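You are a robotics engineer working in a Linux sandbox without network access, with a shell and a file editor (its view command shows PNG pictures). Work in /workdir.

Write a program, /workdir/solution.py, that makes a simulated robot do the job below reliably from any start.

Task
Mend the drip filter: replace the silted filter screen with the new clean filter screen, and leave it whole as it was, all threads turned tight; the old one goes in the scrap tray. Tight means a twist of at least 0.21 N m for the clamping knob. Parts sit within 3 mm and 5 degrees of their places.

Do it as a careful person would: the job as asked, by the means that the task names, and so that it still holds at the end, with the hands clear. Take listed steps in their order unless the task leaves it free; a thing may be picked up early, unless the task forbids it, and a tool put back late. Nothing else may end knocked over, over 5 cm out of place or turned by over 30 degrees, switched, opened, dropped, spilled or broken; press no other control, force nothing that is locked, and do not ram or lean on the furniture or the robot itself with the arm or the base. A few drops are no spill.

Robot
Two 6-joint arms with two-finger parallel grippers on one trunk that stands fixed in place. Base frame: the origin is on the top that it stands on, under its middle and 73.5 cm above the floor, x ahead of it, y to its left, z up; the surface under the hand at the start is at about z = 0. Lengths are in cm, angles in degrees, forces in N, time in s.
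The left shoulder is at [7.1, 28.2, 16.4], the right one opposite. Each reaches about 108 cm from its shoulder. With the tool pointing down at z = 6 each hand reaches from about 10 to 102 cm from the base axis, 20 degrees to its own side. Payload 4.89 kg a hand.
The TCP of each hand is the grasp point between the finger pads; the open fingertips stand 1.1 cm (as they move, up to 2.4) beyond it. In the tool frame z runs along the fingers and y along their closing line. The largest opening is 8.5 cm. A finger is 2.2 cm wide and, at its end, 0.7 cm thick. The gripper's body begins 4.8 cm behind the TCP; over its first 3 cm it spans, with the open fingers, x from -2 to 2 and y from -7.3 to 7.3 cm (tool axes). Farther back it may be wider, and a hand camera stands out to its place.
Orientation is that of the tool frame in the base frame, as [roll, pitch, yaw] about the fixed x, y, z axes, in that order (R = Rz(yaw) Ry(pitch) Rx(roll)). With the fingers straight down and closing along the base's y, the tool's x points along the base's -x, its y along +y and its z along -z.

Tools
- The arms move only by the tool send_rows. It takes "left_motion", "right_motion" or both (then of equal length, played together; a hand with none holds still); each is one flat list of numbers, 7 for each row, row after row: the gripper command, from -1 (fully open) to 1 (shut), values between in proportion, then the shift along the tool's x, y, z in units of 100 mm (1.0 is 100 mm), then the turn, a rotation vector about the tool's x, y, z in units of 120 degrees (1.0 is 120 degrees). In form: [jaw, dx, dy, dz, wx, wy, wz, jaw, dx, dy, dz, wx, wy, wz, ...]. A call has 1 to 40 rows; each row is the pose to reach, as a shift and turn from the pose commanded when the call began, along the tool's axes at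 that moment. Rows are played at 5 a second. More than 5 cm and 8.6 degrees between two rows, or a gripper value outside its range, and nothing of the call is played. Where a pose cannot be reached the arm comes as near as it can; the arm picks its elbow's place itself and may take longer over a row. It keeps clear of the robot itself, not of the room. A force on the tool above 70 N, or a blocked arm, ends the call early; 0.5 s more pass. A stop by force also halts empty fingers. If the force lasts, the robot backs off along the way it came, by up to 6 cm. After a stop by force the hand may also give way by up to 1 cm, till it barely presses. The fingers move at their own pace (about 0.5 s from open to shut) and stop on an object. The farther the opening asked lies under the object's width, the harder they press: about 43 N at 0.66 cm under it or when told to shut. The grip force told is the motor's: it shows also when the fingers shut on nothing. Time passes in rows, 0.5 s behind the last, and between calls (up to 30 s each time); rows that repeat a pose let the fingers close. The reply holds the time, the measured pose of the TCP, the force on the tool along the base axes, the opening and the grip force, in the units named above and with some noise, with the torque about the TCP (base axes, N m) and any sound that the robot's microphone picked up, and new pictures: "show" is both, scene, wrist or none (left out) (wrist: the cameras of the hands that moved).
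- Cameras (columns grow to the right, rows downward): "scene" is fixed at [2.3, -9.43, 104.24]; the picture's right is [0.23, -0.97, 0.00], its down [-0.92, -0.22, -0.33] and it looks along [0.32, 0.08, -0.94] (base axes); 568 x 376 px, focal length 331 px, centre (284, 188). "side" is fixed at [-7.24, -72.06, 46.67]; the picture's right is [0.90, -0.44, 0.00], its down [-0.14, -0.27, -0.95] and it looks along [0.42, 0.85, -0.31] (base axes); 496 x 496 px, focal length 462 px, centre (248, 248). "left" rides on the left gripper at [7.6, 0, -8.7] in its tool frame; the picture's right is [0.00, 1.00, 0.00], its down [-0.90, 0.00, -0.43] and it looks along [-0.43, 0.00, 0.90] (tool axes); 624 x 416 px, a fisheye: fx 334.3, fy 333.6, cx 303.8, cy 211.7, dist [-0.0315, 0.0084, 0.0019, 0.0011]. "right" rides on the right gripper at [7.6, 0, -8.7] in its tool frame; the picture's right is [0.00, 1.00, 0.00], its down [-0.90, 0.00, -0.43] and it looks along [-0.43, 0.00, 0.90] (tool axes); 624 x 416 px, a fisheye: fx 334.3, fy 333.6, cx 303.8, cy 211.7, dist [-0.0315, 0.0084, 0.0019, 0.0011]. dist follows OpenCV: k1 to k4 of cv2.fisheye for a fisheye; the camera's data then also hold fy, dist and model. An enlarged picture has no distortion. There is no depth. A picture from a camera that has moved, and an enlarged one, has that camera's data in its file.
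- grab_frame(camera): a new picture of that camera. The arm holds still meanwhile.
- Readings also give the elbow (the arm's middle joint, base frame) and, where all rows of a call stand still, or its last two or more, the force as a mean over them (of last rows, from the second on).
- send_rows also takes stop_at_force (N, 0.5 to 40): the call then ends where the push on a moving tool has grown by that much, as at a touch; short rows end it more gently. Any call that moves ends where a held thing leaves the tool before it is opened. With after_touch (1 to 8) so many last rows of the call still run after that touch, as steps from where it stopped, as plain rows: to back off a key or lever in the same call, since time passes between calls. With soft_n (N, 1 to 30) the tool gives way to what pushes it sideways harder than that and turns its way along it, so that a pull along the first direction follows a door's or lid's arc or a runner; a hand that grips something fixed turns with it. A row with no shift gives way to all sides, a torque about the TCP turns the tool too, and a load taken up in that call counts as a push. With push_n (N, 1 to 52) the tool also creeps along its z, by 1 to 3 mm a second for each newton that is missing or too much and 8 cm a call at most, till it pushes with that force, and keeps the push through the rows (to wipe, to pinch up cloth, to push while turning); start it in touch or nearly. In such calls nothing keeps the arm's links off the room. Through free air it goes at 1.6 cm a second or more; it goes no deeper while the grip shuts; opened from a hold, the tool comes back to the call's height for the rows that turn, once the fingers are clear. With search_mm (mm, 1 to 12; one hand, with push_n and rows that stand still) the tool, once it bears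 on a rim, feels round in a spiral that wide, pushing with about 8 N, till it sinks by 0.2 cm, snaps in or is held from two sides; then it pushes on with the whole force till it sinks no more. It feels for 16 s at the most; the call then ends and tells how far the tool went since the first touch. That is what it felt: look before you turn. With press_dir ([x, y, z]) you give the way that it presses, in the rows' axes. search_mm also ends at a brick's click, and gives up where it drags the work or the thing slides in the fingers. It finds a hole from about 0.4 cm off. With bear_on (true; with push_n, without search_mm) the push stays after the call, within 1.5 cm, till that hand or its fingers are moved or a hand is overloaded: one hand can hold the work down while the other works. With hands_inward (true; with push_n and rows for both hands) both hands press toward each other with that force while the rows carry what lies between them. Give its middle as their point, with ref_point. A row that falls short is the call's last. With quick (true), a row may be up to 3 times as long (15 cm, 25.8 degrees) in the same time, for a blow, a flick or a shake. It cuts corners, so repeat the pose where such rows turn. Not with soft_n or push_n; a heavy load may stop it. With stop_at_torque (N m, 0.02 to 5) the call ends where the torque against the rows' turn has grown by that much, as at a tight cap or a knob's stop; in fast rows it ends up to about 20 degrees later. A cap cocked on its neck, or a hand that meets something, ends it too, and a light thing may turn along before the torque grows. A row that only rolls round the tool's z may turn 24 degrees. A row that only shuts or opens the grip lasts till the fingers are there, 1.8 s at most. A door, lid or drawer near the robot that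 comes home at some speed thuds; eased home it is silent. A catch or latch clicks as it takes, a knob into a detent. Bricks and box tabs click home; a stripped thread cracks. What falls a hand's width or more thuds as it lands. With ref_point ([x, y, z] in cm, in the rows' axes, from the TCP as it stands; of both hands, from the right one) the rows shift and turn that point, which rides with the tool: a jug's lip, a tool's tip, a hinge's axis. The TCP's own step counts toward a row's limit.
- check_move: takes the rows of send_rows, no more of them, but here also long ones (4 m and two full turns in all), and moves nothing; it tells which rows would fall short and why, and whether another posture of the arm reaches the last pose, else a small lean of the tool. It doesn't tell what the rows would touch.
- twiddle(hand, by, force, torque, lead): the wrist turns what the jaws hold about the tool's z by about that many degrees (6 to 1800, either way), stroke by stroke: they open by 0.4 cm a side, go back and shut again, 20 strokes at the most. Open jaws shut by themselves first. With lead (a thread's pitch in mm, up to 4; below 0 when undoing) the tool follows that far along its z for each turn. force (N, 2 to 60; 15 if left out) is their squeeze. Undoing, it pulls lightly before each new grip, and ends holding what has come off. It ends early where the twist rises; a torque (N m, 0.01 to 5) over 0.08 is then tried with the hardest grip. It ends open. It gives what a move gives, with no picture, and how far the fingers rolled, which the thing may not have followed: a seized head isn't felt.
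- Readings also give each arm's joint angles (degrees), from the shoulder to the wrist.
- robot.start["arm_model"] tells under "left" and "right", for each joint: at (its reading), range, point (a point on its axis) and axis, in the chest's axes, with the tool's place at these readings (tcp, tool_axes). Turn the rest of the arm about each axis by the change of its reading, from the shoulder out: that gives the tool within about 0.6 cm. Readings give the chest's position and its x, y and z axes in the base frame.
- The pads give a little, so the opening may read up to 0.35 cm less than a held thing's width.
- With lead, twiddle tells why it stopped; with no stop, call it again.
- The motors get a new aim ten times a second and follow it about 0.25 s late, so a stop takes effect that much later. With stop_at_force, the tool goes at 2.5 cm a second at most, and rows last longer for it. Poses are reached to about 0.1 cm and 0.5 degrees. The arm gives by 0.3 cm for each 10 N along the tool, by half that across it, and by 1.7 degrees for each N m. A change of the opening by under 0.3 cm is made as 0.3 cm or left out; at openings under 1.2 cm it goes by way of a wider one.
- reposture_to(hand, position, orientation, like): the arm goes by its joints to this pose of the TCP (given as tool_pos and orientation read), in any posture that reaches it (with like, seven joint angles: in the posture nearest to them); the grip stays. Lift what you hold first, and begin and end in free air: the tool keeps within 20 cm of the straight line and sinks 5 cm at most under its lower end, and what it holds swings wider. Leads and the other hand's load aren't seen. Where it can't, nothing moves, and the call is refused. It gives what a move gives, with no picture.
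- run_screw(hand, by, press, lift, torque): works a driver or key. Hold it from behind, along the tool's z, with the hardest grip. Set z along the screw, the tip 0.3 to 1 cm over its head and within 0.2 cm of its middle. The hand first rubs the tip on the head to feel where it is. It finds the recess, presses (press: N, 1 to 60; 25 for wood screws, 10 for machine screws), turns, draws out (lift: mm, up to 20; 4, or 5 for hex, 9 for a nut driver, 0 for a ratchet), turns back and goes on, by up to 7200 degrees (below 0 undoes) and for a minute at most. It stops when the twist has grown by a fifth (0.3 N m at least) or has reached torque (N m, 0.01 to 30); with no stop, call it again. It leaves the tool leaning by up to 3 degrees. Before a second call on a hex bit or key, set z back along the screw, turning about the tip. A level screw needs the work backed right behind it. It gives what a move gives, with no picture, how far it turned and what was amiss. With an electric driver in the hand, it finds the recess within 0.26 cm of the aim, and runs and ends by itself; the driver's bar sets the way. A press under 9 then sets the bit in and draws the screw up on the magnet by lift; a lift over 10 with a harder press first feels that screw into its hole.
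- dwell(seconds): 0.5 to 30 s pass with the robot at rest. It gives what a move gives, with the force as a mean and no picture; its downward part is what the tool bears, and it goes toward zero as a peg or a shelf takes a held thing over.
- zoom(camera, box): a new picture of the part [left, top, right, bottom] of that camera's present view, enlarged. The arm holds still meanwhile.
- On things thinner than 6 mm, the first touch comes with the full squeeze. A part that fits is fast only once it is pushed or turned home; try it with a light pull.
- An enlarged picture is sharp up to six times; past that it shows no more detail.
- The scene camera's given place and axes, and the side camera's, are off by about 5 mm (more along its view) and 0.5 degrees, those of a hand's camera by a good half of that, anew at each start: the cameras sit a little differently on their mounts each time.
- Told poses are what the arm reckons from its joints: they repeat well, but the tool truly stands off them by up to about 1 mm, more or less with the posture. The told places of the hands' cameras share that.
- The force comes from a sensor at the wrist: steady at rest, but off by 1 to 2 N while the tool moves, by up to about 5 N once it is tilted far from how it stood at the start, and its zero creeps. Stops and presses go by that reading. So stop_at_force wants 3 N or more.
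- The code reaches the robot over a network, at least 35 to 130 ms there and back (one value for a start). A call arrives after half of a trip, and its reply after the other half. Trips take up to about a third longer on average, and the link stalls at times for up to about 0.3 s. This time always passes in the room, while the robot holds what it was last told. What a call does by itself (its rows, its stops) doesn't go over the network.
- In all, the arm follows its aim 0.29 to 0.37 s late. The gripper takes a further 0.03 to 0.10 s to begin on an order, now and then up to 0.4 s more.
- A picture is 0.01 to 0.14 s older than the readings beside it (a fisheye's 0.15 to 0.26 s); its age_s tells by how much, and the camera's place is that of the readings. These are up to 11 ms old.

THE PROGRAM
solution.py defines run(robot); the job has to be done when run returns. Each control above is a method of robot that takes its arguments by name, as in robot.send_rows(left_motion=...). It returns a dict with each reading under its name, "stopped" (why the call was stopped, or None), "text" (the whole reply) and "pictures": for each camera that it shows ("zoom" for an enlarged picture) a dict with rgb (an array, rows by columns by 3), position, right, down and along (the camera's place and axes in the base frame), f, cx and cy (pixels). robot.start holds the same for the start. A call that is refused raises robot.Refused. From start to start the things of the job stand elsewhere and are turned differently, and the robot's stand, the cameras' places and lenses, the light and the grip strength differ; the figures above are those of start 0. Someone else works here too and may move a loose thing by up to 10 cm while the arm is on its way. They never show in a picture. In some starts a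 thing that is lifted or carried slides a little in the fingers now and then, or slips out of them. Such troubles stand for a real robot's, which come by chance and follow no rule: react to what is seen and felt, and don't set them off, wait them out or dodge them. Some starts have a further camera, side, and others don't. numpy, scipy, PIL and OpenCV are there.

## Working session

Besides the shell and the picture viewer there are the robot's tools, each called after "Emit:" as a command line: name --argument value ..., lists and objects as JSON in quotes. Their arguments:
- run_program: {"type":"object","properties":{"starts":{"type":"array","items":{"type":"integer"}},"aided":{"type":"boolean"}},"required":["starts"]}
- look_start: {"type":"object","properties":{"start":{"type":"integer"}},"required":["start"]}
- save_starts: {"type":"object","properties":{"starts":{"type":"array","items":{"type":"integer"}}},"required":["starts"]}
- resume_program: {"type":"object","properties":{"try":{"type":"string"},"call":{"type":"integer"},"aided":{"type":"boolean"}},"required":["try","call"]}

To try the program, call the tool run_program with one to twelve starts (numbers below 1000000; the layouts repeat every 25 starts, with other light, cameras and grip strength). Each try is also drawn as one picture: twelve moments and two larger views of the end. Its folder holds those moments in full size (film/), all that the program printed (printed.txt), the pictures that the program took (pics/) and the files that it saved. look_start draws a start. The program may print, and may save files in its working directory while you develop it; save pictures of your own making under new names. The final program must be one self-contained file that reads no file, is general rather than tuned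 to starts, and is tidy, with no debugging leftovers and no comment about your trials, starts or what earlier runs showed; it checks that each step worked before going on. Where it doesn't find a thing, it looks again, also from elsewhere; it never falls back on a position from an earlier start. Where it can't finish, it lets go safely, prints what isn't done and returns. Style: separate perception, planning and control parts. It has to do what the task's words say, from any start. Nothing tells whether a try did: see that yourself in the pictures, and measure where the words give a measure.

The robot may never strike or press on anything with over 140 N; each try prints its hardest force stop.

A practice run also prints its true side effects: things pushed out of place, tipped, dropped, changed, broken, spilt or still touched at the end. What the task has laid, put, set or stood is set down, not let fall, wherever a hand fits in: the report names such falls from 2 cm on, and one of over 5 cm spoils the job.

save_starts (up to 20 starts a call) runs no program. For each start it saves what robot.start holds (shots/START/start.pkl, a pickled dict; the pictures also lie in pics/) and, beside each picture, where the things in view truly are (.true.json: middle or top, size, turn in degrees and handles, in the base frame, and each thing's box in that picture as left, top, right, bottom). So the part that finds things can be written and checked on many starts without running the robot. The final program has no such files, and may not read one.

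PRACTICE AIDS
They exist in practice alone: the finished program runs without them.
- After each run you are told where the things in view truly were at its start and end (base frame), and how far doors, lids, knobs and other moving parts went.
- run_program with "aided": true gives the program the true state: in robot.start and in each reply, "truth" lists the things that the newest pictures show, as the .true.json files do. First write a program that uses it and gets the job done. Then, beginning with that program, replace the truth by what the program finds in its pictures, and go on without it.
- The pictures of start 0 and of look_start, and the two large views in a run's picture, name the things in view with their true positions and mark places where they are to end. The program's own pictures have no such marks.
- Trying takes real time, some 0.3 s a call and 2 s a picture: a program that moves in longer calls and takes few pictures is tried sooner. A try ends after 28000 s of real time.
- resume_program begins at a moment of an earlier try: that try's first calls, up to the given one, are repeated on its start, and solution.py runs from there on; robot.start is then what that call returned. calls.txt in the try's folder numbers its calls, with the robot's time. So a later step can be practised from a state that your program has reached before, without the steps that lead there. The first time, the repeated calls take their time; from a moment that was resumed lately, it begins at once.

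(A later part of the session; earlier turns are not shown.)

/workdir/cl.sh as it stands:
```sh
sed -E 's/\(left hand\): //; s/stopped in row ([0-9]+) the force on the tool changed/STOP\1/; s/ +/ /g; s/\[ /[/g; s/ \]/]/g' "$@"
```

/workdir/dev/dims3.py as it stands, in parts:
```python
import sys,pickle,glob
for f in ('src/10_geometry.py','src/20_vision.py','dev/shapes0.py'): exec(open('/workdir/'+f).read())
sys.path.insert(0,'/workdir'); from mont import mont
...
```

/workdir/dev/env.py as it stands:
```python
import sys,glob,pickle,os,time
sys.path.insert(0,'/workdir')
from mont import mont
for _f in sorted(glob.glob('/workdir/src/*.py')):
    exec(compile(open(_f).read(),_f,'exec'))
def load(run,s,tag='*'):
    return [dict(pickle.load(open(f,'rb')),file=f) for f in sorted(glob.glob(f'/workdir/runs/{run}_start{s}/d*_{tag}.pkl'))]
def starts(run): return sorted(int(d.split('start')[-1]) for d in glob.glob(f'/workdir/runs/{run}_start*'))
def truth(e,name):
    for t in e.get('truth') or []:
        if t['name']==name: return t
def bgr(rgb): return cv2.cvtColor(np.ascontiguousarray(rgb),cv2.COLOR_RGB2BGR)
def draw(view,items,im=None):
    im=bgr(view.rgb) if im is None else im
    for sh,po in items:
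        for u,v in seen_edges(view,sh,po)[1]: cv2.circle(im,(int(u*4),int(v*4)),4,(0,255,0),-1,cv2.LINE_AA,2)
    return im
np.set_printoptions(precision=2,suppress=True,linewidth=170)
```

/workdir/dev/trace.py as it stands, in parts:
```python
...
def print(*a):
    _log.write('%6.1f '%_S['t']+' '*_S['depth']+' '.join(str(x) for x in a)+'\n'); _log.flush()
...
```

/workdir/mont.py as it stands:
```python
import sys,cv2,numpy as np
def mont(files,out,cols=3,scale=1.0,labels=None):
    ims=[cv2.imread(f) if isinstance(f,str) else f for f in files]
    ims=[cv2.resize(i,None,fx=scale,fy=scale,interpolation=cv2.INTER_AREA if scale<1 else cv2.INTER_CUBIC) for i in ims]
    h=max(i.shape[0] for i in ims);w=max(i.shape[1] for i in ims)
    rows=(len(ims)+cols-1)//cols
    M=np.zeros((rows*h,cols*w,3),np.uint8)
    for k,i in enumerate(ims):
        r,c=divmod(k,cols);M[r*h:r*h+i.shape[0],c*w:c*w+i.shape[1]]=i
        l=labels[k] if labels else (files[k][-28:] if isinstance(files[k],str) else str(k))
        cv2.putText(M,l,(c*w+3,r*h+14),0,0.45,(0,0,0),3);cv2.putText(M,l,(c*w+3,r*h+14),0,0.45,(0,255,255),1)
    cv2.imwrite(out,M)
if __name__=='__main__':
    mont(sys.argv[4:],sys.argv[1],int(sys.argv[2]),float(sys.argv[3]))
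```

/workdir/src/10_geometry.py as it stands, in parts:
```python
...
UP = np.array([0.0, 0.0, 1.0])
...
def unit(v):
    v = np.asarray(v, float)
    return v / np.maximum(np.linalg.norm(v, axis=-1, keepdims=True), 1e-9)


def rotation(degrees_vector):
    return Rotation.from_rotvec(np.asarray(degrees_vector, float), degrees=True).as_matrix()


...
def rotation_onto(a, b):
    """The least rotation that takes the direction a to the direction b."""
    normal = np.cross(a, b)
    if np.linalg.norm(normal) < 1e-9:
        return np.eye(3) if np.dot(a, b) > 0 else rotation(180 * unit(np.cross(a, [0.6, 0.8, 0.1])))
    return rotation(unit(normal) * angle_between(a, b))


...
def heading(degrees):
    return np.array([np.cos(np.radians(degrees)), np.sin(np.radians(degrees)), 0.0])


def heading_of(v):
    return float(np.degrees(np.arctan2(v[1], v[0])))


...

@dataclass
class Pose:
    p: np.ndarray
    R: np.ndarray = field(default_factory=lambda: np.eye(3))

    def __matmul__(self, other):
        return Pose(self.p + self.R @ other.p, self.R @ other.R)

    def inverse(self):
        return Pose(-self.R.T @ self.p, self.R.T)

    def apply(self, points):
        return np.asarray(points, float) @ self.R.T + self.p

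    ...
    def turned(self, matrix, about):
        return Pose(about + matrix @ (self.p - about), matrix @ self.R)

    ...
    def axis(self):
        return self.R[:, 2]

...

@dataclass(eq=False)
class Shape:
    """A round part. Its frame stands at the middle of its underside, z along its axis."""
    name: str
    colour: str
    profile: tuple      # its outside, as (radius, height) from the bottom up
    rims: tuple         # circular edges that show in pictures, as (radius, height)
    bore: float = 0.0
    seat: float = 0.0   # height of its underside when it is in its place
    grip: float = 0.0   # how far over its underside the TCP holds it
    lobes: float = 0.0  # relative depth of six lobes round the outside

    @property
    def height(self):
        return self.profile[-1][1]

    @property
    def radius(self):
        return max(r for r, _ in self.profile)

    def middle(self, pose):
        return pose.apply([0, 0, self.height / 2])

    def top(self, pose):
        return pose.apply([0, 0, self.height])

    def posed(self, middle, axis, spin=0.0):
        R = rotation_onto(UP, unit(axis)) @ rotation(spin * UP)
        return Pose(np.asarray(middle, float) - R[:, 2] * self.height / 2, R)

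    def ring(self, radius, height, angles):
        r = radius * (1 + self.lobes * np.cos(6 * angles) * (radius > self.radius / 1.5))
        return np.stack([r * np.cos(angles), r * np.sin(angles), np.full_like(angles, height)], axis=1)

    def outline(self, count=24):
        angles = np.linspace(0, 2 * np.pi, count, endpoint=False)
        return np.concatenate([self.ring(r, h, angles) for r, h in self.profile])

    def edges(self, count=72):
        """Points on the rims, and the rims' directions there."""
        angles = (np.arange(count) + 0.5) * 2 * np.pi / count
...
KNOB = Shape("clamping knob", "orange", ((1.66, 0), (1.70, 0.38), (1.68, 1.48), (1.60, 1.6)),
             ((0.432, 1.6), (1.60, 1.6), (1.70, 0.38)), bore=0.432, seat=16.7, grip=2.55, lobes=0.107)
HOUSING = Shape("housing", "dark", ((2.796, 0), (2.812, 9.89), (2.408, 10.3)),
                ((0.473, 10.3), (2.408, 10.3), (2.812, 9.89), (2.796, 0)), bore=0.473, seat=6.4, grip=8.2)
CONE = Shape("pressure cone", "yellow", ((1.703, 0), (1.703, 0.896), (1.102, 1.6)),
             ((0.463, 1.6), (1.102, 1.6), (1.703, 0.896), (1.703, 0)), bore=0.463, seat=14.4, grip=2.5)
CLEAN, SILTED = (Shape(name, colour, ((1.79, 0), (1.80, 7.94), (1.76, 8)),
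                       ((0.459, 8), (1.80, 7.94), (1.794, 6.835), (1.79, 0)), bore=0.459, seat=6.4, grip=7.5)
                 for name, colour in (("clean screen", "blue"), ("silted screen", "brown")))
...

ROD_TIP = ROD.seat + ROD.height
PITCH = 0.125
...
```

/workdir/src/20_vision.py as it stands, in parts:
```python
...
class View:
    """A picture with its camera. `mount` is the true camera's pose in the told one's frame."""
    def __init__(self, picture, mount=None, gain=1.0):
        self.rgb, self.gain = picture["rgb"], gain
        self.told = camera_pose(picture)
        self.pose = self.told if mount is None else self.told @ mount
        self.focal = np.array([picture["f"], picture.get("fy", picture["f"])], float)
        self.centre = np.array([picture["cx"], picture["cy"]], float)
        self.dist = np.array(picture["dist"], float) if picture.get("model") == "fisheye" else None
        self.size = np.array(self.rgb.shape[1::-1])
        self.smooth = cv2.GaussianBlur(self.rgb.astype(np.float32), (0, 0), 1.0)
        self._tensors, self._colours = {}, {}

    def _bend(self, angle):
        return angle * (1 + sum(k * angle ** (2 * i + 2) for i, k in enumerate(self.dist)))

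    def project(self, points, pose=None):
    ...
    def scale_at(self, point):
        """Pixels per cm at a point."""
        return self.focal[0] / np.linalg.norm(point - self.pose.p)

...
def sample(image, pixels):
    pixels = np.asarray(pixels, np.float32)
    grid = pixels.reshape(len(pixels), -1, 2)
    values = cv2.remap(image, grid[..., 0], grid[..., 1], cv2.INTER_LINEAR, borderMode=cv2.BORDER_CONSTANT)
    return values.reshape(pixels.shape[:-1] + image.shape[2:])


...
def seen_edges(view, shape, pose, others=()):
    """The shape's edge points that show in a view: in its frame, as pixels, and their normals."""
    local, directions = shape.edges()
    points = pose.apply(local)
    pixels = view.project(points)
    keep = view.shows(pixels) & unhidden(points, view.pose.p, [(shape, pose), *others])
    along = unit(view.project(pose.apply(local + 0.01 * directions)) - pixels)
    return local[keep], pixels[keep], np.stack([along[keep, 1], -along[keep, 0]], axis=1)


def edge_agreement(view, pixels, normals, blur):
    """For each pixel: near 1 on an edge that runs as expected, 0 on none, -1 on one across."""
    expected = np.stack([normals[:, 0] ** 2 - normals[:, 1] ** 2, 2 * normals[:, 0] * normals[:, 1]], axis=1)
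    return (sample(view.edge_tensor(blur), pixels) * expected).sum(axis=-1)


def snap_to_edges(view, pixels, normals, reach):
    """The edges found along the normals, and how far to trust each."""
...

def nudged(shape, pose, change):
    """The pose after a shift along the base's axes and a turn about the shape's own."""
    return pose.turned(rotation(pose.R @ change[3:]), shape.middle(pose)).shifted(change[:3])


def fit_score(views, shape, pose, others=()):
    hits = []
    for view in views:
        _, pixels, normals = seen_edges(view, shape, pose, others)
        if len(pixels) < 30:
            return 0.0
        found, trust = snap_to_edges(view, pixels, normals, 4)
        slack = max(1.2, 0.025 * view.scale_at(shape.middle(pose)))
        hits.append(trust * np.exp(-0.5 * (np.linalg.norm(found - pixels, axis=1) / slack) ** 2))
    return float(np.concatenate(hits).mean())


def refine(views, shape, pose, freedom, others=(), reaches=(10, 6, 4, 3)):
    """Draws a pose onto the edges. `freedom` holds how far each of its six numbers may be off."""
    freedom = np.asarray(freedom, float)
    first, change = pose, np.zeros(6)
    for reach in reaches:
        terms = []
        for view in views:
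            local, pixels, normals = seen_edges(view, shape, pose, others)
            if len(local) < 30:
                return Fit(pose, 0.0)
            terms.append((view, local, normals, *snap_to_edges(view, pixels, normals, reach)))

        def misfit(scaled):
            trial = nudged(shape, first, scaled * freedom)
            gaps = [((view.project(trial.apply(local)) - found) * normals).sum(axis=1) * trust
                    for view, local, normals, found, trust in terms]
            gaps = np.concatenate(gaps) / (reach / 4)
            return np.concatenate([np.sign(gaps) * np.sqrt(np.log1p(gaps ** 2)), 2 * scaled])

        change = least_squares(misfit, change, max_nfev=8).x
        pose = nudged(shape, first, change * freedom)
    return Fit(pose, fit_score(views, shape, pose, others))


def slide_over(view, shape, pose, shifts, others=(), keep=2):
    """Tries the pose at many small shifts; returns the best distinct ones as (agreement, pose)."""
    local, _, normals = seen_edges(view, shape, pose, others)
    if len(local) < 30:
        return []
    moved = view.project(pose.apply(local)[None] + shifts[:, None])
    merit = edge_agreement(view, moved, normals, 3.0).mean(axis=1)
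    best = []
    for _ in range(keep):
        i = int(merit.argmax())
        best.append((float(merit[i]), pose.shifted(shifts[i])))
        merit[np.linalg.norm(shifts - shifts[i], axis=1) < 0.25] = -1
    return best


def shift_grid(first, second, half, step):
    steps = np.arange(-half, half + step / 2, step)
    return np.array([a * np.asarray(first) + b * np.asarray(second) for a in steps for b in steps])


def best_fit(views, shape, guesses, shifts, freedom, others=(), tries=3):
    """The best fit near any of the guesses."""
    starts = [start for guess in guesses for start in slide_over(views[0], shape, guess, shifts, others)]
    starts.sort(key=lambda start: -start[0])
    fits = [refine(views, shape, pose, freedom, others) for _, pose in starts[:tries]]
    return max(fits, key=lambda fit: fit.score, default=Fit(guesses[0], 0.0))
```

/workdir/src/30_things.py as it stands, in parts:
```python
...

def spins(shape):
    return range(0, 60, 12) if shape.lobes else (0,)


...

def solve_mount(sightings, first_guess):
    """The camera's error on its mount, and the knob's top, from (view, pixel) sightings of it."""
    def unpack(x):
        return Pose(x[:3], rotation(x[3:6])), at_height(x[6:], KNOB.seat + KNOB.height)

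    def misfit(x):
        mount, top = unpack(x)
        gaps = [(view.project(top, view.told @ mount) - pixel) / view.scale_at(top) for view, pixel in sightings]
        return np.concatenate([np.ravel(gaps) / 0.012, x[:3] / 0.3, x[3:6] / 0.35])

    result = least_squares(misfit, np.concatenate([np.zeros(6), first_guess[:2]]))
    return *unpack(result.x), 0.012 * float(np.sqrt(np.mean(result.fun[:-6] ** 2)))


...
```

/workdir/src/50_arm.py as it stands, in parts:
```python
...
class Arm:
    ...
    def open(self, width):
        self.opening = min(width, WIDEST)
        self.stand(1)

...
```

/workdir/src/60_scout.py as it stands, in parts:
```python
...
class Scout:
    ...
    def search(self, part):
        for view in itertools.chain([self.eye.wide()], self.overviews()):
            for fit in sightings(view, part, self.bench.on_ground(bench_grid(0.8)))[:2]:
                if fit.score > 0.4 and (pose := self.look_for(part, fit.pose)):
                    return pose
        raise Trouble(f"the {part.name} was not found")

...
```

```bash
cd /workdir; grep -E "DROP|TROUBLE|While|Error" runs/014_start*/log.txt | ./cl.sh | sed 's/runs.014_start//; s/.log.txt//' | cut -c1-150
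```

```text
1: 95.7 DROP clean screen mode 2 from [22.58 23.99 0.9] #13 ([27.4, 28.6, 2.6], 103.0, 90)
1: 224.4 DROP clamping knob mode 1 from [39.51 39.27 0.9] #20 ([39.3, 33.6, 1.7], 129.0, 0)
1: 282.4 DROP housing mode 1 from [22.34 -0.09 0.9] #27 ([23.4, 2.9, 3.7], 173.0, 90)
1: 325.6 DROP pressure cone mode 2 from [42.58 -2.62 0.9] #34 ([52.9, 0.4, 1.2], 91.0, 153)
1: 382.2 DROP silted screen mode 2 from [43.15 -19.15 0.] #41 ([45.6, -22.3, 5.3], -97.0, 180)
10: 80.4 DROP clean screen mode 0 from [21.73 -2.09 0.9] #13 ([21.7, -2.1, 4.9], 0.0, 0)
10: 221.2 DROP clamping knob mode 1 from [42.19 25.57 0.9] #20 ([42.2, 19.6, 1.7], 135.0, 0)
10: 278.9 DROP housing mode 2 from [18.13 21.97 0.9] #27 ([12.3, 20.9, 3.5], -86.0, 81)
10: 293.3 TROUBLE the left hand did not get to [12.3 29.9 22.4]: it fell short
10: 331.2 DROP pressure cone mode 2 from [18.13 21.97 0.9] #33 ([23.6, 26.0, 1.7], -67.0, 0)
10: 386.6 DROP silted screen mode 2 from [36.3 -24.85 0.] #40 ([38.5, -26.8, 4.1], -1.0, 74)
12: 83.9 DROP clean screen mode 1 from [20.38 -1.98 0.9] #13 ([21.3, -13.6, 2.6], 9.0, 90)
12: 207.7 DROP clamping knob mode 1 from [44.98 28.07 0.9] #20 ([44.9, 22.7, 1.7], -177.0, 0)
12: 257.0 DROP housing mode 1 from [27.37 33.56 0.9] #27 ([27.3, 27.6, 6.1], -74.0, 0)
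12: 299.0 DROP pressure cone mode 1 from [43.96 -7.97 0.9] #34 ([43.8, -13.7, 1.7], -87.0, 0)
12: 351.4 DROP silted screen mode 1 from [37.1 -25.76 0.] #41 ([37.1, -31.8, 7.4], -87.0, 0)
12: 362.6 TROUBLE the left hand did not get to [37.1 -40.8 22.4]: it fell short
19: 82.6 DROP clean screen mode 1 from [43.23 -1.44 0.9] #13 ([43.1, -7.4, 4.9], 60.0, 0)
19: 203.8 DROP clamping knob mode 1 from [29.98 26.92 0.9] #20 ([29.8, 21.8, 1.7], 90.0, 0)
19: 254.8 DROP housing mode 2 from [36.14 32.76 0.9] #27 ([44.5, 32.9, 6.1], -15.0, 180)
19: 299.6 DROP pressure cone mode 1 from [21.13 -4.85 0.9] #34 ([21.1, -10.8, 1.7], -134.0, 0)
19: 348.8 DROP silted screen mode 1 from [39.53 -17.87 0.] #41 ([40.2, -18.7, 3.0], 173.0, 90)
20: 87.9 DROP clean screen mode 0 from [19.96 25.02 0.9] #13 ([20.0, 25.0, 4.9], -174.0, 0)
20: 229.5 TROUBLE there is no room for the hand
20: 262.8 TROUBLE there is no room for the hand
20: 293.9 TROUBLE there is no room for the hand
20: 335.3 DROP silted screen mode 0 from [41.1 -12.9 0.] #29 ([41.0, -12.9, 5.3], -84.0, 0)
3: 79.4 DROP clean screen mode 0 from [41.62 6.89 0.9] #13 ([41.6, 6.9, 4.9], -12.0, 0)
3: 194.6 DROP clamping knob mode 2 from [42.12 26.89 0.9] #20 ([43.7, 27.0, 1.7], 0.0, 180)
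3: 245.1 DROP housing mode 2 from [25.17 -10.7 0.9] #27 ([39.6, -11.1, 3.7], -89.0, 90)
3: 288.5 DROP pressure cone mode 2 from [28.32 35.23 0.9] #34 ([42.5, 35.3, 1.7], -90.0, 180)
3: 324.5 TROUBLE [39.7 -21.6 25.3] is out of reach
6: 94.2 DROP clean screen mode 2 from [40.23 13.97 0.9] #13 ([55.8, 13.4, 1.7], -95.0, 90)
6: 234.9 DROP clamping knob mode 2 from [40.23 13.97 0.9] #20 ([39.8, 24.8, 2.5], 119.0, 90)
6: 281.6 DROP housing mode 0 from [40.18 11.97 0.9] #27 ([40.1, 11.6, 6.1], -93.0, 0)
6: 332.1 DROP pressure cone mode 1 from [36.81 38.06 0.9] #34 ([36.6, 31.8, 1.7], -108.0, 0)
6: 389.9 DROP silted screen mode 0 from [32.15 -5.1 0.] #41 ([32.2, -5.1, 5.3], -75.0, 0)
8: 81.0 DROP clean screen mode 1 from [21.51 26.78 0.9] #13 ([21.4, 21.2, 4.9], -180.0, 0)
8: 197.6 DROP clamping knob mode 1 from [42.93 -5.61 0.9] #20 ([42.8, -11.5, 1.7], 156.0, 0)
8: 241.3 DROP housing mode 0 from [20.94 -5.22 0.9] #27 ([20.7, -6.2, 6.1], -109.0, 0)
8: 282.8 DROP pressure cone mode 1 from [45.62 32.34 0.9] #34 ([45.5, 27.2, 1.7], -99.0, 0)
8: 333.6 DROP silted screen mode 1 from [39.28 -22.19 0.] #41 ([38.2, -9.8, 2.6], -2.0, 90)
```

```bash
cd /workdir && cat > dev/t7.py <<'EOF'
exec(open('/workdir/dev/env.py').read())
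cases=[(1,13),(1,27),(1,34),(1,41),(10,27),(10,40),(19,27),(19,41),(3,20),(3,27),(3,34),(6,13),(6,20),(12,41),(12,13),(8,41)]
ims=[];names=[]
for s,n in cases:
    f=glob.glob(f'/workdir/runs/014_start{s}/d{n+1:03d}_*')[0]; e=pickle.load(open(f,'rb'))
    ims.append(cv2.resize(bgr(e['pic']['rgb']),(380,380),interpolation=cv2.INTER_AREA)); names.append(f'{s} #{n+1}')
mont(ims,'/workdir/v/a.png',4,1.0,names)
EOF
python3 dev/t7.py
```

```text
(no output)
```

View /workdir/v/a.png

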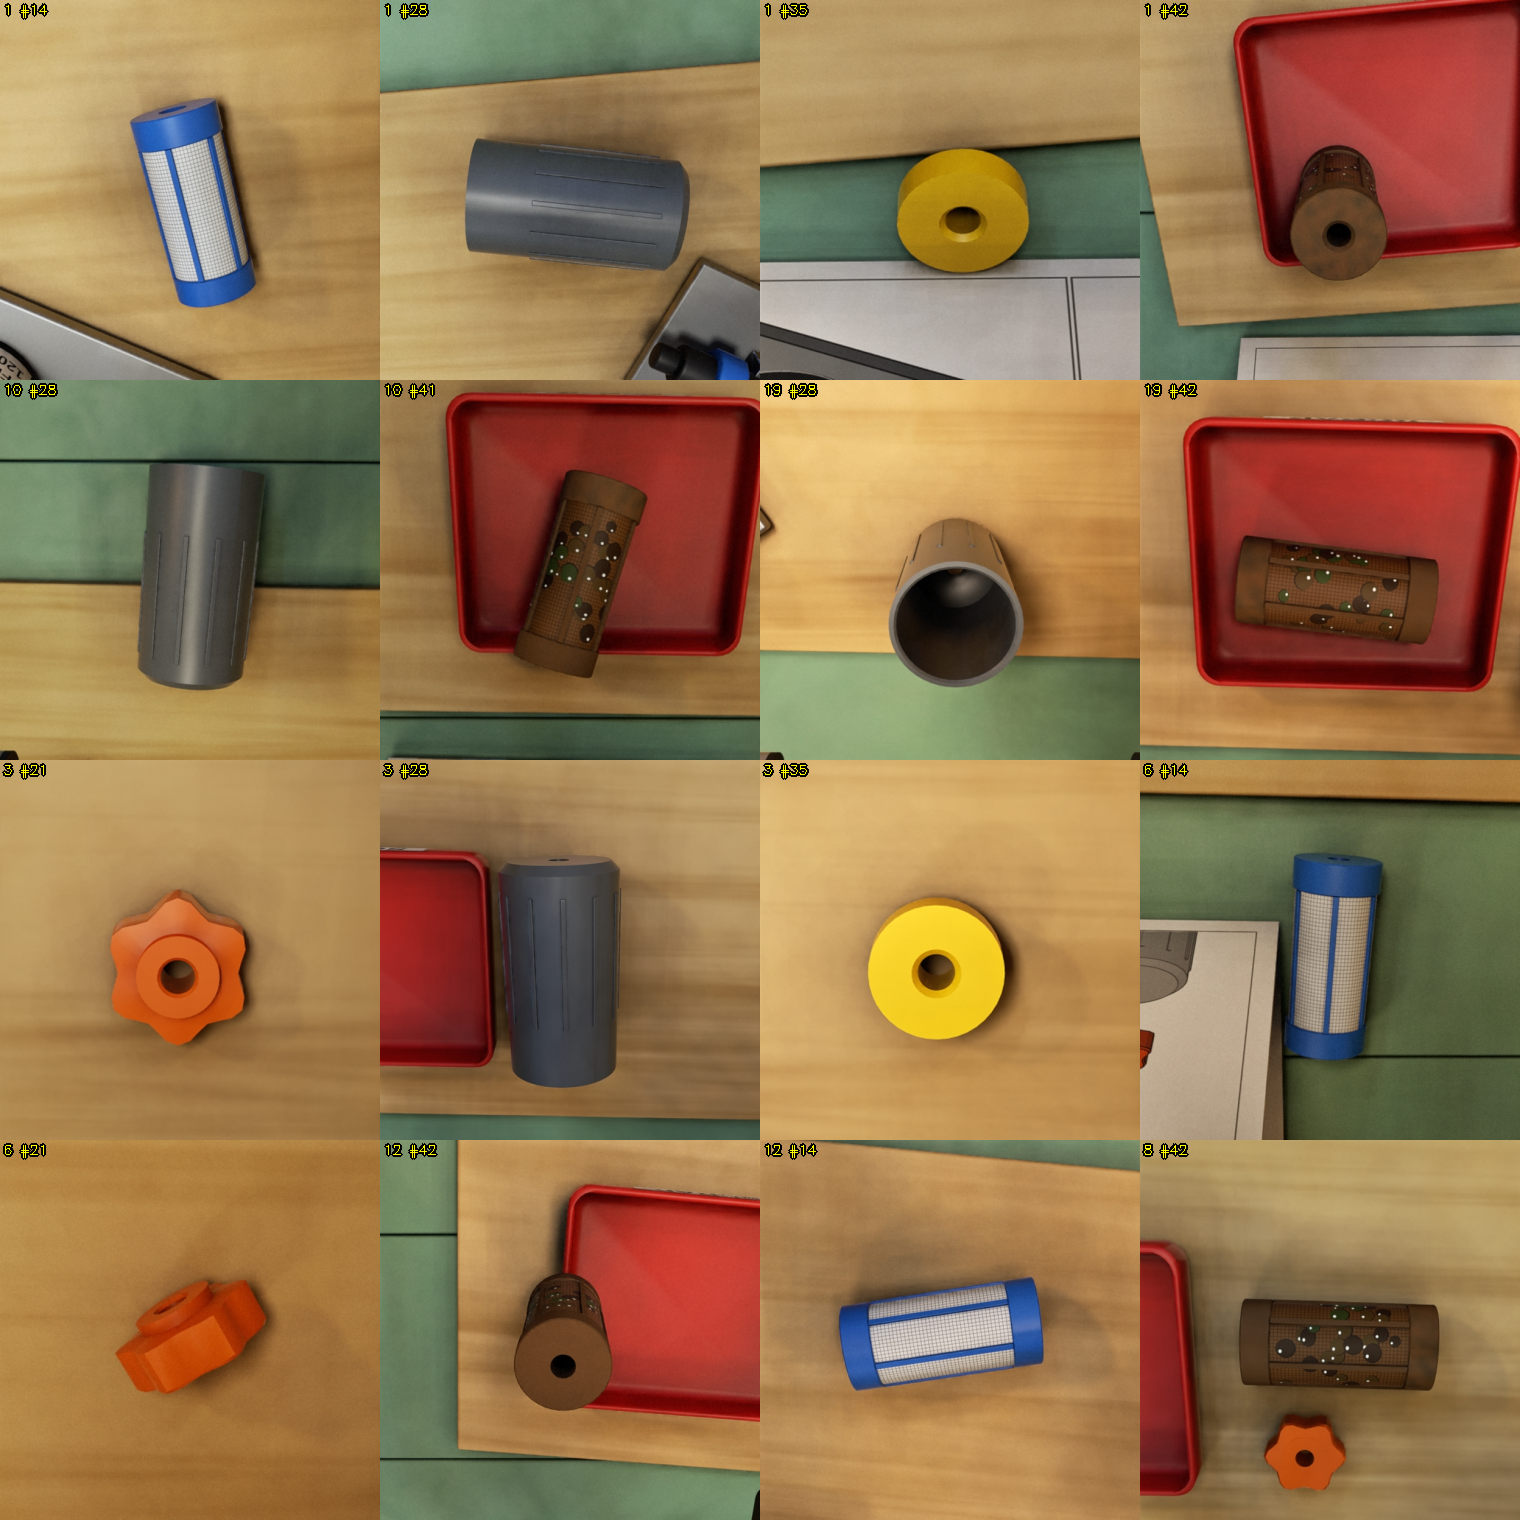

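```bash
cd /workdir && cat > dev/t7.py <<'EOF'
exec(open('/workdir/dev/env.py').read())
cases=[(1,42,SILTED,[45.6,-22.3,9.3]),(3,21,KNOB,[43.7,27,2.5]),(3,35,CONE,[42.5,35.3,2.5]),(19,28,HOUSING,[44.5,32.9,11.2]),(1,15,CLEAN,[27.4,28.6,2.6]),(1,16,CLEAN,[27.4,28.6,2.6])]
ims=[]
for s,n,sh,c in cases:
    f=glob.glob(f'/workdir/runs/014_start{s}/d{n:03d}_*')[0]; e=pickle.load(open(f,'rb'))
    pic=e['pic']; v=View(pic,Pose(*e['mount']))
    half=5.2 if sh is CLEAN else sh.radius*1.25
    g=np.stack(np.meshgrid(np.linspace(-half,half,600),np.linspace(-half,half,600)),-1)
    P=np.concatenate([g+np.array(c[:2]),np.full((600,600,1),c[2])],-1)
    im=bgr(sample(v.rgb,v.project(P)))
    for k in np.arange(-5,5.1,0.5):
        x=int(300+k*300/half); cv2.line(im,(x,585),(x,600),(0,0,0),1)
    cv2.putText(im,'%.1f px/cm'%(300/half),(5,20),0,0.7,(0,0,0),2); ims.append(im)
cv2.imwrite('/workdir/v/a.png',np.vstack([np.hstack(ims[:3]),np.hstack(ims[3:])]))
EOF
python3 dev/t7.py
```

```text
(no output)
```

View /workdir/v/a.png

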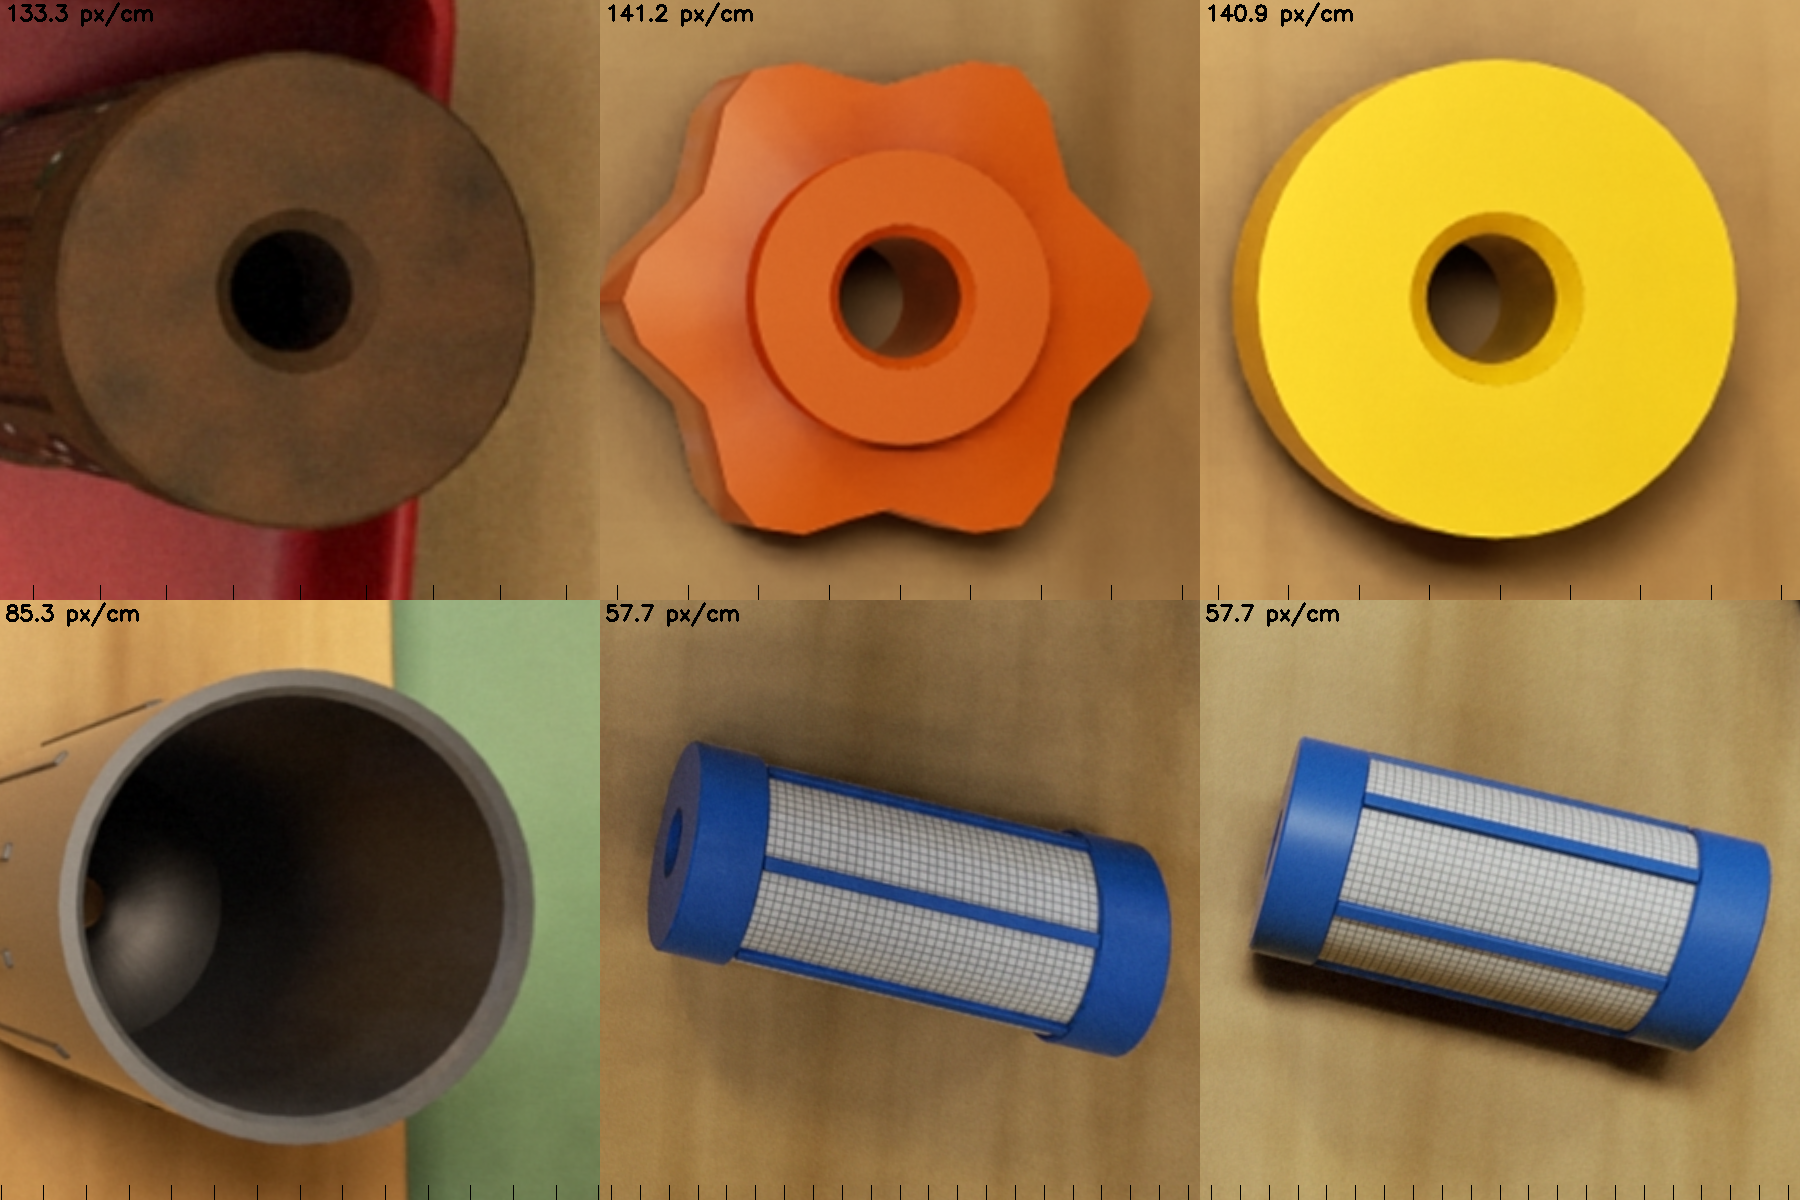

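```bash
cd /workdir && python3 - <<'EOF'
p='src/10_geometry.py'; s=open(p).read()
a=s.index('@dataclass(eq=False)\nclass Shape'); b=s.index('ROD_TIP = ')
s=s[:a]+'''@dataclass(eq=False)
class Shape:
    """A round part. Its frame stands at the middle of its underside, z along its axis."""
    name: str
    colour: str
    profile: tuple      # its outside, as (radius, height) from the bottom up
    rims: tuple         # circular edges that show in pictures, as (radius, height)
    bore: float = 0.0
    seat: float = 0.0   # height of its underside when it is in its place
    grip: float = 0.0   # how far over its underside the TCP holds it from above
    pinch: float = 0.0  # how far over its underside it is pinched when it has fallen over
    lobes: float = 0.0  # relative depth of six lobes round the outside

    @property
    def height(self):
        return self.profile[-1][1]

    @property
    def radius(self):
        return max(r for r, _ in self.profile)

    @property
    def is_long(self):
        return self.height > 2 * self.radius

    def middle(self, pose):
        return pose.apply([0, 0, self.height / 2])

    def top(self, pose):
        return pose.apply([0, 0, self.height])

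    def posed(self, middle, axis, spin=0.0):
        R = rotation_onto(UP, unit(axis)) @ rotation(spin * UP)
        return Pose(np.asarray(middle, float) - R[:, 2] * self.height / 2, R)

    def flipped(self, pose):
        return pose.turned(rotation(180 * pose.R[:, 0]), self.middle(pose))

    def wall(self, heights):
        return np.interp(heights, [h for _, h in self.profile], [r for r, _ in self.profile])

    def lobed(self, radius, angles):
        return radius * (1 + self.lobes * np.cos(6 * angles) * (radius > self.radius / 1.5))

    def ring(self, radius, height, angles):
        r = self.lobed(radius, angles)
        return np.stack([r * np.cos(angles), r * np.sin(angles), height + 0 * angles], axis=1)

    def outline(self, count=24):
        angles = np.linspace(0, 2 * np.pi, count, endpoint=False)
        return np.concatenate([self.ring(r, h, angles) for r, h in self.profile])

    def edges(self, eye, count=72):
        """Points on the rims, and on the flanks if the eye looks from the side; and the edges' directions."""
        angles = (np.arange(count) + 0.5) * 2 * np.pi / count
        points = np.concatenate([self.ring(r, h, angles) for r, h in self.rims])
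        directions = unit(np.concatenate([self.ring(r, h, angles + 0.01) for r, h in self.rims]) - points)
        off_axis = np.hypot(eye[0], eye[1])
        if self.lobes or off_axis < max(abs(eye[2] - self.height / 2), 2 * self.radius):
            return points, directions
        heights = np.repeat(np.linspace(0.1, self.height - 0.1, int(5 * self.height)), 2)
        grazing = np.arctan2(eye[1], eye[0]) + np.resize([-1, 1], len(heights)) * np.arccos(self.radius / off_axis)
        flanks, ahead = (self.ring(self.wall(h), h, grazing) for h in (heights, heights + 0.01))
        return np.concatenate([points, flanks]), np.concatenate([directions, unit(ahead - flanks)])

    def contains(self, points, skin=0.015):
        r, h = np.hypot(points[..., 0], points[..., 1]), points[..., 2]
        wall = self.lobed(self.wall(h), np.arctan2(points[..., 1], points[..., 0])) if self.lobes else self.wall(h)
        return (h > skin) & (h < self.height - skin) & (r < wall - skin) & (r > self.bore + skin)


KNOB = Shape("clamping knob", "orange", ((1.045, 0), (1.045, 0.37), (1.70, 0.38), (1.68, 1.48), (1.60, 1.6)),
             ((0.432, 1.6), (1.60, 1.6), (1.70, 0.38), (1.045, 0), (0.517, 0)),
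             bore=0.432, seat=16.7, grip=2.55, pinch=0.95, lobes=0.107)
HOUSING = Shape("housing", "dark", ((2.796, 0), (2.812, 9.89), (2.408, 10.3)),
                ((0.473, 10.3), (2.408, 10.3), (2.812, 9.89), (2.796, 0), (2.48, 0)),
                bore=0.473, seat=6.4, grip=8.2, pinch=7.6)
CONE = Shape("pressure cone", "yellow", ((1.703, 0), (1.703, 0.896), (1.102, 1.6)),
             ((0.463, 1.6), (1.102, 1.6), (1.703, 0.896), (1.703, 0), (0.62, 0)),
             bore=0.463, seat=14.4, grip=2.5, pinch=0.5)
CLEAN, SILTED = (Shape(name, colour,
                       ((1.79, 0), (1.79, 1.165), (1.66, 1.17), (1.66, 6.83), (1.794, 6.835), (1.80, 7.94), (1.76, 8)),
                       ((0.459, 8), (1.80, 7.94), (1.794, 6.835), (1.79, 1.165), (1.79, 0), (0.615, 0), (0.459, 0)),
                       bore=0.459, seat=6.4, grip=7.5, pinch=6.0)
                 for name, colour in (("clean screen", "blue"), ("silted screen", "brown")))
ROD = Shape("rod", "pale", ((0.39, 0), (0.39, 11.41), (0.30, 11.5)), ((0.30, 11.5), (0.39, 11.41)), seat=6.4)
CUP = Shape("cup of the filter head", "dark", ((3.4, 0), (3.4, 1.5)), ((3.4, 1.5), (2.95, 1.5)), bore=2.95, seat=6.4)
KNOB_BORE = replace(KNOB, rims=KNOB.rims[:1])

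'''+s[b:]
open(p,'w').write(s)

p='src/20_vision.py'; s=open(p).read()
s=s.replace('''        self.rgb, self.gain = picture["rgb"], gain
''','''        self.picture, self.mount, self.gain = picture, mount, gain
        self.rgb = picture["rgb"]
''')
s=s.replace('''    def _bend(self, angle):''','''    def shrunk(self, factor):
        """The same view with fewer pixels."""
        rgb = cv2.resize(self.rgb, None, fx=factor, fy=factor, interpolation=cv2.INTER_AREA)
        (f, fy), (cx, cy) = self.focal * factor, (self.centre + 0.5) * factor - 0.5
        return View({**self.picture, "rgb": rgb, "f": f, "fy": fy, "cx": cx, "cy": cy}, self.mount, self.gain)

    def _bend(self, angle):''')
s=s.replace("local, directions = shape.edges()","local, directions = shape.edges(pose.inverse().apply(view.pose.p))")
a=s.index('@dataclass\nclass Fit'); b=s.index('def nudged')
s=s[:a]+'''@dataclass
class Fit:
    pose: Pose
    score: float = 0.0  # the share of the expected edge points that lie where the pose puts them
    count: int = 0      # how many such points are expected

    @property
    def evidence(self):
        return (self.score - 0.45) * self.count


'''+s[b:]
a=s.index('def fit_score'); b=s.index('def refine')
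s=s[:a]+'''def scored(views, shape, pose, others=()):
    hits = []
    for view in views:
        _, pixels, normals = seen_edges(view, shape, pose, others)
        if len(pixels) < 30:
            return Fit(pose)
        found, trust = snap_to_edges(view, pixels, normals, 4)
        slack = max(1.2, 0.025 * view.scale_at(shape.middle(pose)))
        hits.extend(trust * np.exp(-0.5 * (np.linalg.norm(found - pixels, axis=1) / slack) ** 2))
    return Fit(pose, float(np.mean(hits)), len(hits))


'''+s[b:]
s=s.replace("return Fit(pose, 0.0)","return Fit(pose)").replace("return Fit(pose, fit_score(views, shape, pose, others))","return scored(views, shape, pose, others)").replace("Fit(guesses[0], 0.0)","Fit(guesses[0])")
s=s.replace("def slide_over(view, shape, pose, shifts, others=(), keep=2):","def slide_over(view, shape, pose, shifts, others=(), keep=2, blur=3.0):").replace("edge_agreement(view, moved, normals, 3.0)","edge_agreement(view, moved, normals, blur)")
open(p,'w').write(s)

p='src/30_things.py'; s=open(p).read()
s=s.replace('''def solve_mount(''','''def all_axes():
    """Directions all round, closest together where they are level."""
    return [UP, -UP] + [np.cos(np.radians(tilt)) * UP + np.sin(np.radians(tilt)) * heading(yaw)
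                        for tilt, step in ((15, 60), (40, 30), (68, 20), (90, 10), (112, 20), (140, 30), (165, 60))
                        for yaw in range(0, 360, step)]


def fit_anyhow(views, shape, middle, reach, others=()):
    """The shape in any posture near a point, from two views."""
    size = np.hypot(shape.height, 2 * shape.radius)
    first, second = coarse = [view.shrunk(min(1.0, 90 / size / view.scale_at(middle))) for view in views]
    step, ray = 2.0 / first.scale_at(middle), unit(middle - first.pose.p)
    across = shift_grid(*rotation_onto(UP, ray)[:, :2].T, reach, step)
    guesses = [shape.posed(middle, axis, spin) for axis in all_axes() for spin in spins(shape, 20)]
    starts = [start for guess in guesses for start in slide_over(first, shape, guess, across, others, 1, 2.0)]
    deep = []
    for merit, pose in sorted(starts, key=lambda start: -start[0])[:40]:
        along = np.arange(-4, 4, step)[:, None] * unit(shape.middle(pose) - first.pose.p)
        deep += [(merit + more, pose) for more, pose in slide_over(second, shape, pose, along, others, 1, 2.0)]
    freedom = (1, 1, 1, 20, 20, 15 * bool(shape.lobes))
    poses = [pose for _, pose in sorted(deep, key=lambda start: -start[0])[:10]]
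    fits = [refine(coarse, shape, pose, freedom, others, (8, 6, 4, 3)) for pose in poses]
    poses = [fit.pose for fit in sorted(fits, key=lambda fit: -fit.evidence)[:3]]
    poses += [shape.flipped(pose) for pose in poses[:2]]
    fits = [refine(views, shape, pose, freedom, others, (14, 10, 6, 4, 3)) for pose in poses]
    return max(fits, key=lambda fit: fit.evidence, default=Fit(guesses[0]))


def solve_mount(''')
s=s.replace('''def spins(shape):
    return range(0, 60, 12) if''','''def spins(shape, step=12):
    return range(0, 60, step) if''')
open(p,'w').write(s)
EOF
cat > dev/t8.py <<'EOF'
exec(open('/workdir/dev/env.py').read())
import re
from multiprocessing import Pool
PARTS={p.name:p for p in (KNOB,HOUSING,CONE,CLEAN,SILTED)}
TN={'clamping knob':'clamping knob','housing':'filter housing','pressure cone':'pressure cone','clean screen':'clean filter screen','silted screen':'silted filter screen'}
def L(s,n):
    g=glob.glob(f'/workdir/runs/014_start{s}/d{n:03d}_*'); return pickle.load(open(g[0],'rb')) if g else None
def V(e):
    pic=e['pic']; tool=Pose(*e['tool'])
    return View(pic,Pose(*e['mount']),e['gain'])
cases=[]
for s in starts('014'):
    for l in open(f'/workdir/runs/014_start{s}/log.txt'):
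        m=re.search(r'DROP (.*) mode.*#(\d+) ',l)
        if m: cases.append((s,int(m.group(2)),m.group(1)))
def one(c):
    s,n,name=c; sh=PARTS[name]
    es=[L(s,n+k) for k in (2,3)]
    if None in es or 'zoom' not in glob.glob(f'/workdir/runs/014_start{s}/d{n+3:03d}_*')[0]: return
    t=truth(es[0],TN[name])
    if not t: return
    rng=np.random.default_rng(n+s)
    mid=np.array(t['centre'])+rng.uniform(-1,1,3)*[.7,.7,2 if sh.is_long else 0.8]
    vs=[V(e) for e in es]; t0=time.time()
    f=fit_anyhow(vs,sh,mid,1.8)
    g=refine(vs,sh,sh.flipped(f.pose),(1,1,1,20,20,15*bool(sh.lobes)))
    err=sh.middle(f.pose)-t['centre']
    bad=np.abs(err).max()>0.3 or abs(f.pose.tilt-t['tilt'])>4
    im=np.hstack([cv2.resize(draw(v,[(sh,f.pose)]),(320,320),interpolation=cv2.INTER_AREA) for v in vs])
    return '%s %s #%d %s sc %.2f ev %.0f flip %.0f tilt %.0f/%d hd %.0f err %s %.1fs'%('BAD' if bad else '   ',s,n,name,f.score,f.evidence,g.evidence,f.pose.tilt,t['tilt'],heading_of(f.pose.axis),err,time.time()-t0),im,bad or 20<t['tilt']<160
if __name__=='__main__':
    R=[r for r in Pool(2).map(one,cases) if r]
    for r in R: print(r[0])
    S=[r for r in R if r[2]]
    mont([r[1] for r in S],'/workdir/v/a.png',3,1.0,[r[0][:24] for r in S])
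EOF
OMP_NUM_THREADS=1 python3 dev/t8.py
```

```text
    1 #13 clean screen sc 0.65 ev 164 flip 127 tilt 89/90 hd 13 err [-0.01 -0.06 -0.07] 1.9s
    1 #20 clamping knob sc 0.77 ev 113 flip -65 tilt 0/0 hd -166 err [ 0.07 -0.04 -0.01] 10.0s
    1 #27 housing sc 0.76 ev 191 flip 27 tilt 90/90 hd 83 err [-0.09 -0.04  0.01] 1.2s
    1 #34 pressure cone sc 0.86 ev 154 flip -3 tilt 153/153 hd -179 err [-0.01 -0.01 -0.05] 3.7s
    1 #41 silted screen sc 0.70 ev 167 flip 98 tilt 180/180 hd 58 err [-0.02 -0.04 -0.02] 1.6s
    3 #13 clean screen sc 0.90 ev 232 flip 155 tilt 0/0 hd 112 err [-0.04 -0.04  0.02] 1.8s
    3 #20 clamping knob sc 0.78 ev 158 flip 29 tilt 180/180 hd -89 err [ 0.05 -0.03 -0.04] 10.0s
    3 #27 housing sc 0.68 ev 146 flip -5 tilt 90/90 hd -179 err [-0.01 -0.03 -0.02] 1.2s
    3 #34 pressure cone sc 0.82 ev 148 flip -22 tilt 180/180 hd -34 err [-0.02 -0.01  0.02] 3.9s
    6 #13 clean screen sc 0.59 ev 117 flip 78 tilt 90/90 hd -5 err [-0.1  -0.05 -0.08] 1.7s
    6 #20 clamping knob sc 0.72 ev 125 flip -13 tilt 90/90 hd 29 err [-0.03 -0.11  0.01] 9.9s
    6 #27 housing sc 0.75 ev 151 flip -36 tilt 0/0 hd 65 err [-0.04 -0.07 -0.04] 1.1s
    6 #34 pressure cone sc 0.83 ev 190 flip -86 tilt 0/0 hd 107 err [-0.05 -0.09 -0.02] 3.8s
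    6 #41 silted screen sc 0.79 ev 174 flip 102 tilt 0/0 hd 49 err [-0.03 -0.05  0.  ] 1.5s
    8 #13 clean screen sc 0.67 ev 113 flip 49 tilt 0/0 hd 56 err [ 0.05 -0.01 -0.08] 1.6s
    8 #20 clamping knob sc 0.79 ev 124 flip -79 tilt 1/0 hd 159 err [ 0.09 -0.04 -0.08] 9.9s
    8 #27 housing sc 0.82 ev 183 flip -51 tilt 0/0 hd 52 err [ 0.07 -0.03 -0.08] 1.0s
    8 #34 pressure cone sc 0.61 ev 78 flip -81 tilt 3/0 hd -176 err [-0.04  0.04 -0.01] 3.9s
BAD 8 #41 silted screen sc 0.43 ev -16 flip -93 tilt 82/90 hd -94 err [ 0.13  0.12 -0.43] 1.6s
    10 #13 clean screen sc 0.87 ev 218 flip 138 tilt 0/0 hd -55 err [ 0.06  0.03 -0.05] 1.6s
    10 #20 clamping knob sc 0.78 ev 120 flip -68 tilt 0/0 hd -162 err [-0.01  0.08 -0.03] 9.9s
BAD 10 #27 housing sc 0.00 ev -0 flip -0 tilt 0/81 hd 0 err [ 0.29  0.23 -1.72] 0.5s
    10 #33 pressure cone sc 0.88 ev 218 flip -87 tilt 0/0 hd -145 err [-0.03  0.02 -0.09] 3.8s
BAD 10 #40 silted screen sc 0.56 ev 73 flip 59 tilt 108/74 hd 163 err [ 0.1   0.03 -0.02] 1.6s
    12 #13 clean screen sc 0.71 ev 184 flip 150 tilt 90/90 hd -81 err [-0.   -0.02 -0.09] 1.7s
    12 #20 clamping knob sc 0.72 ev 97 flip -65 tilt 1/0 hd 173 err [ 0.04  0.02 -0.12] 10.3s
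    12 #27 housing sc 0.82 ev 185 flip -30 tilt 0/0 hd -21 err [ 0.04  0.04 -0.12] 1.1s
    12 #34 pressure cone sc 0.97 ev 260 flip -82 tilt 0/0 hd -51 err [ 0.04  0.03 -0.09] 3.9s
    19 #13 clean screen sc 0.79 ev 176 flip 107 tilt 0/0 hd -92 err [ 0.04  0.03 -0.07] 1.5s
    19 #20 clamping knob sc 0.78 ev 119 flip -66 tilt 1/0 hd -128 err [ 0.06  0.08 -0.07] 9.2s
    19 #27 housing sc 0.79 ev 121 flip -87 tilt 180/180 hd 33 err [ 0.02  0.09 -0.19] 1.1s
    19 #34 pressure cone sc 0.91 ev 231 flip -82 tilt 0/0 hd -132 err [ 0.06  0.02 -0.09] 3.8s
BAD 19 #41 silted screen sc 0.56 ev 91 flip -107 tilt 87/90 hd -1 err [-2.37 -2.09  1.19] 1.6s
    20 #13 clean screen sc 0.37 ev -41 flip -110 tilt 3/0 hd 51 err [-0.19 -0.18  0.22] 1.6s
    20 #29 silted screen sc 0.85 ev 203 flip 124 tilt 0/0 hd -61 err [ 0.05  0.14 -0.09] 1.5s
```

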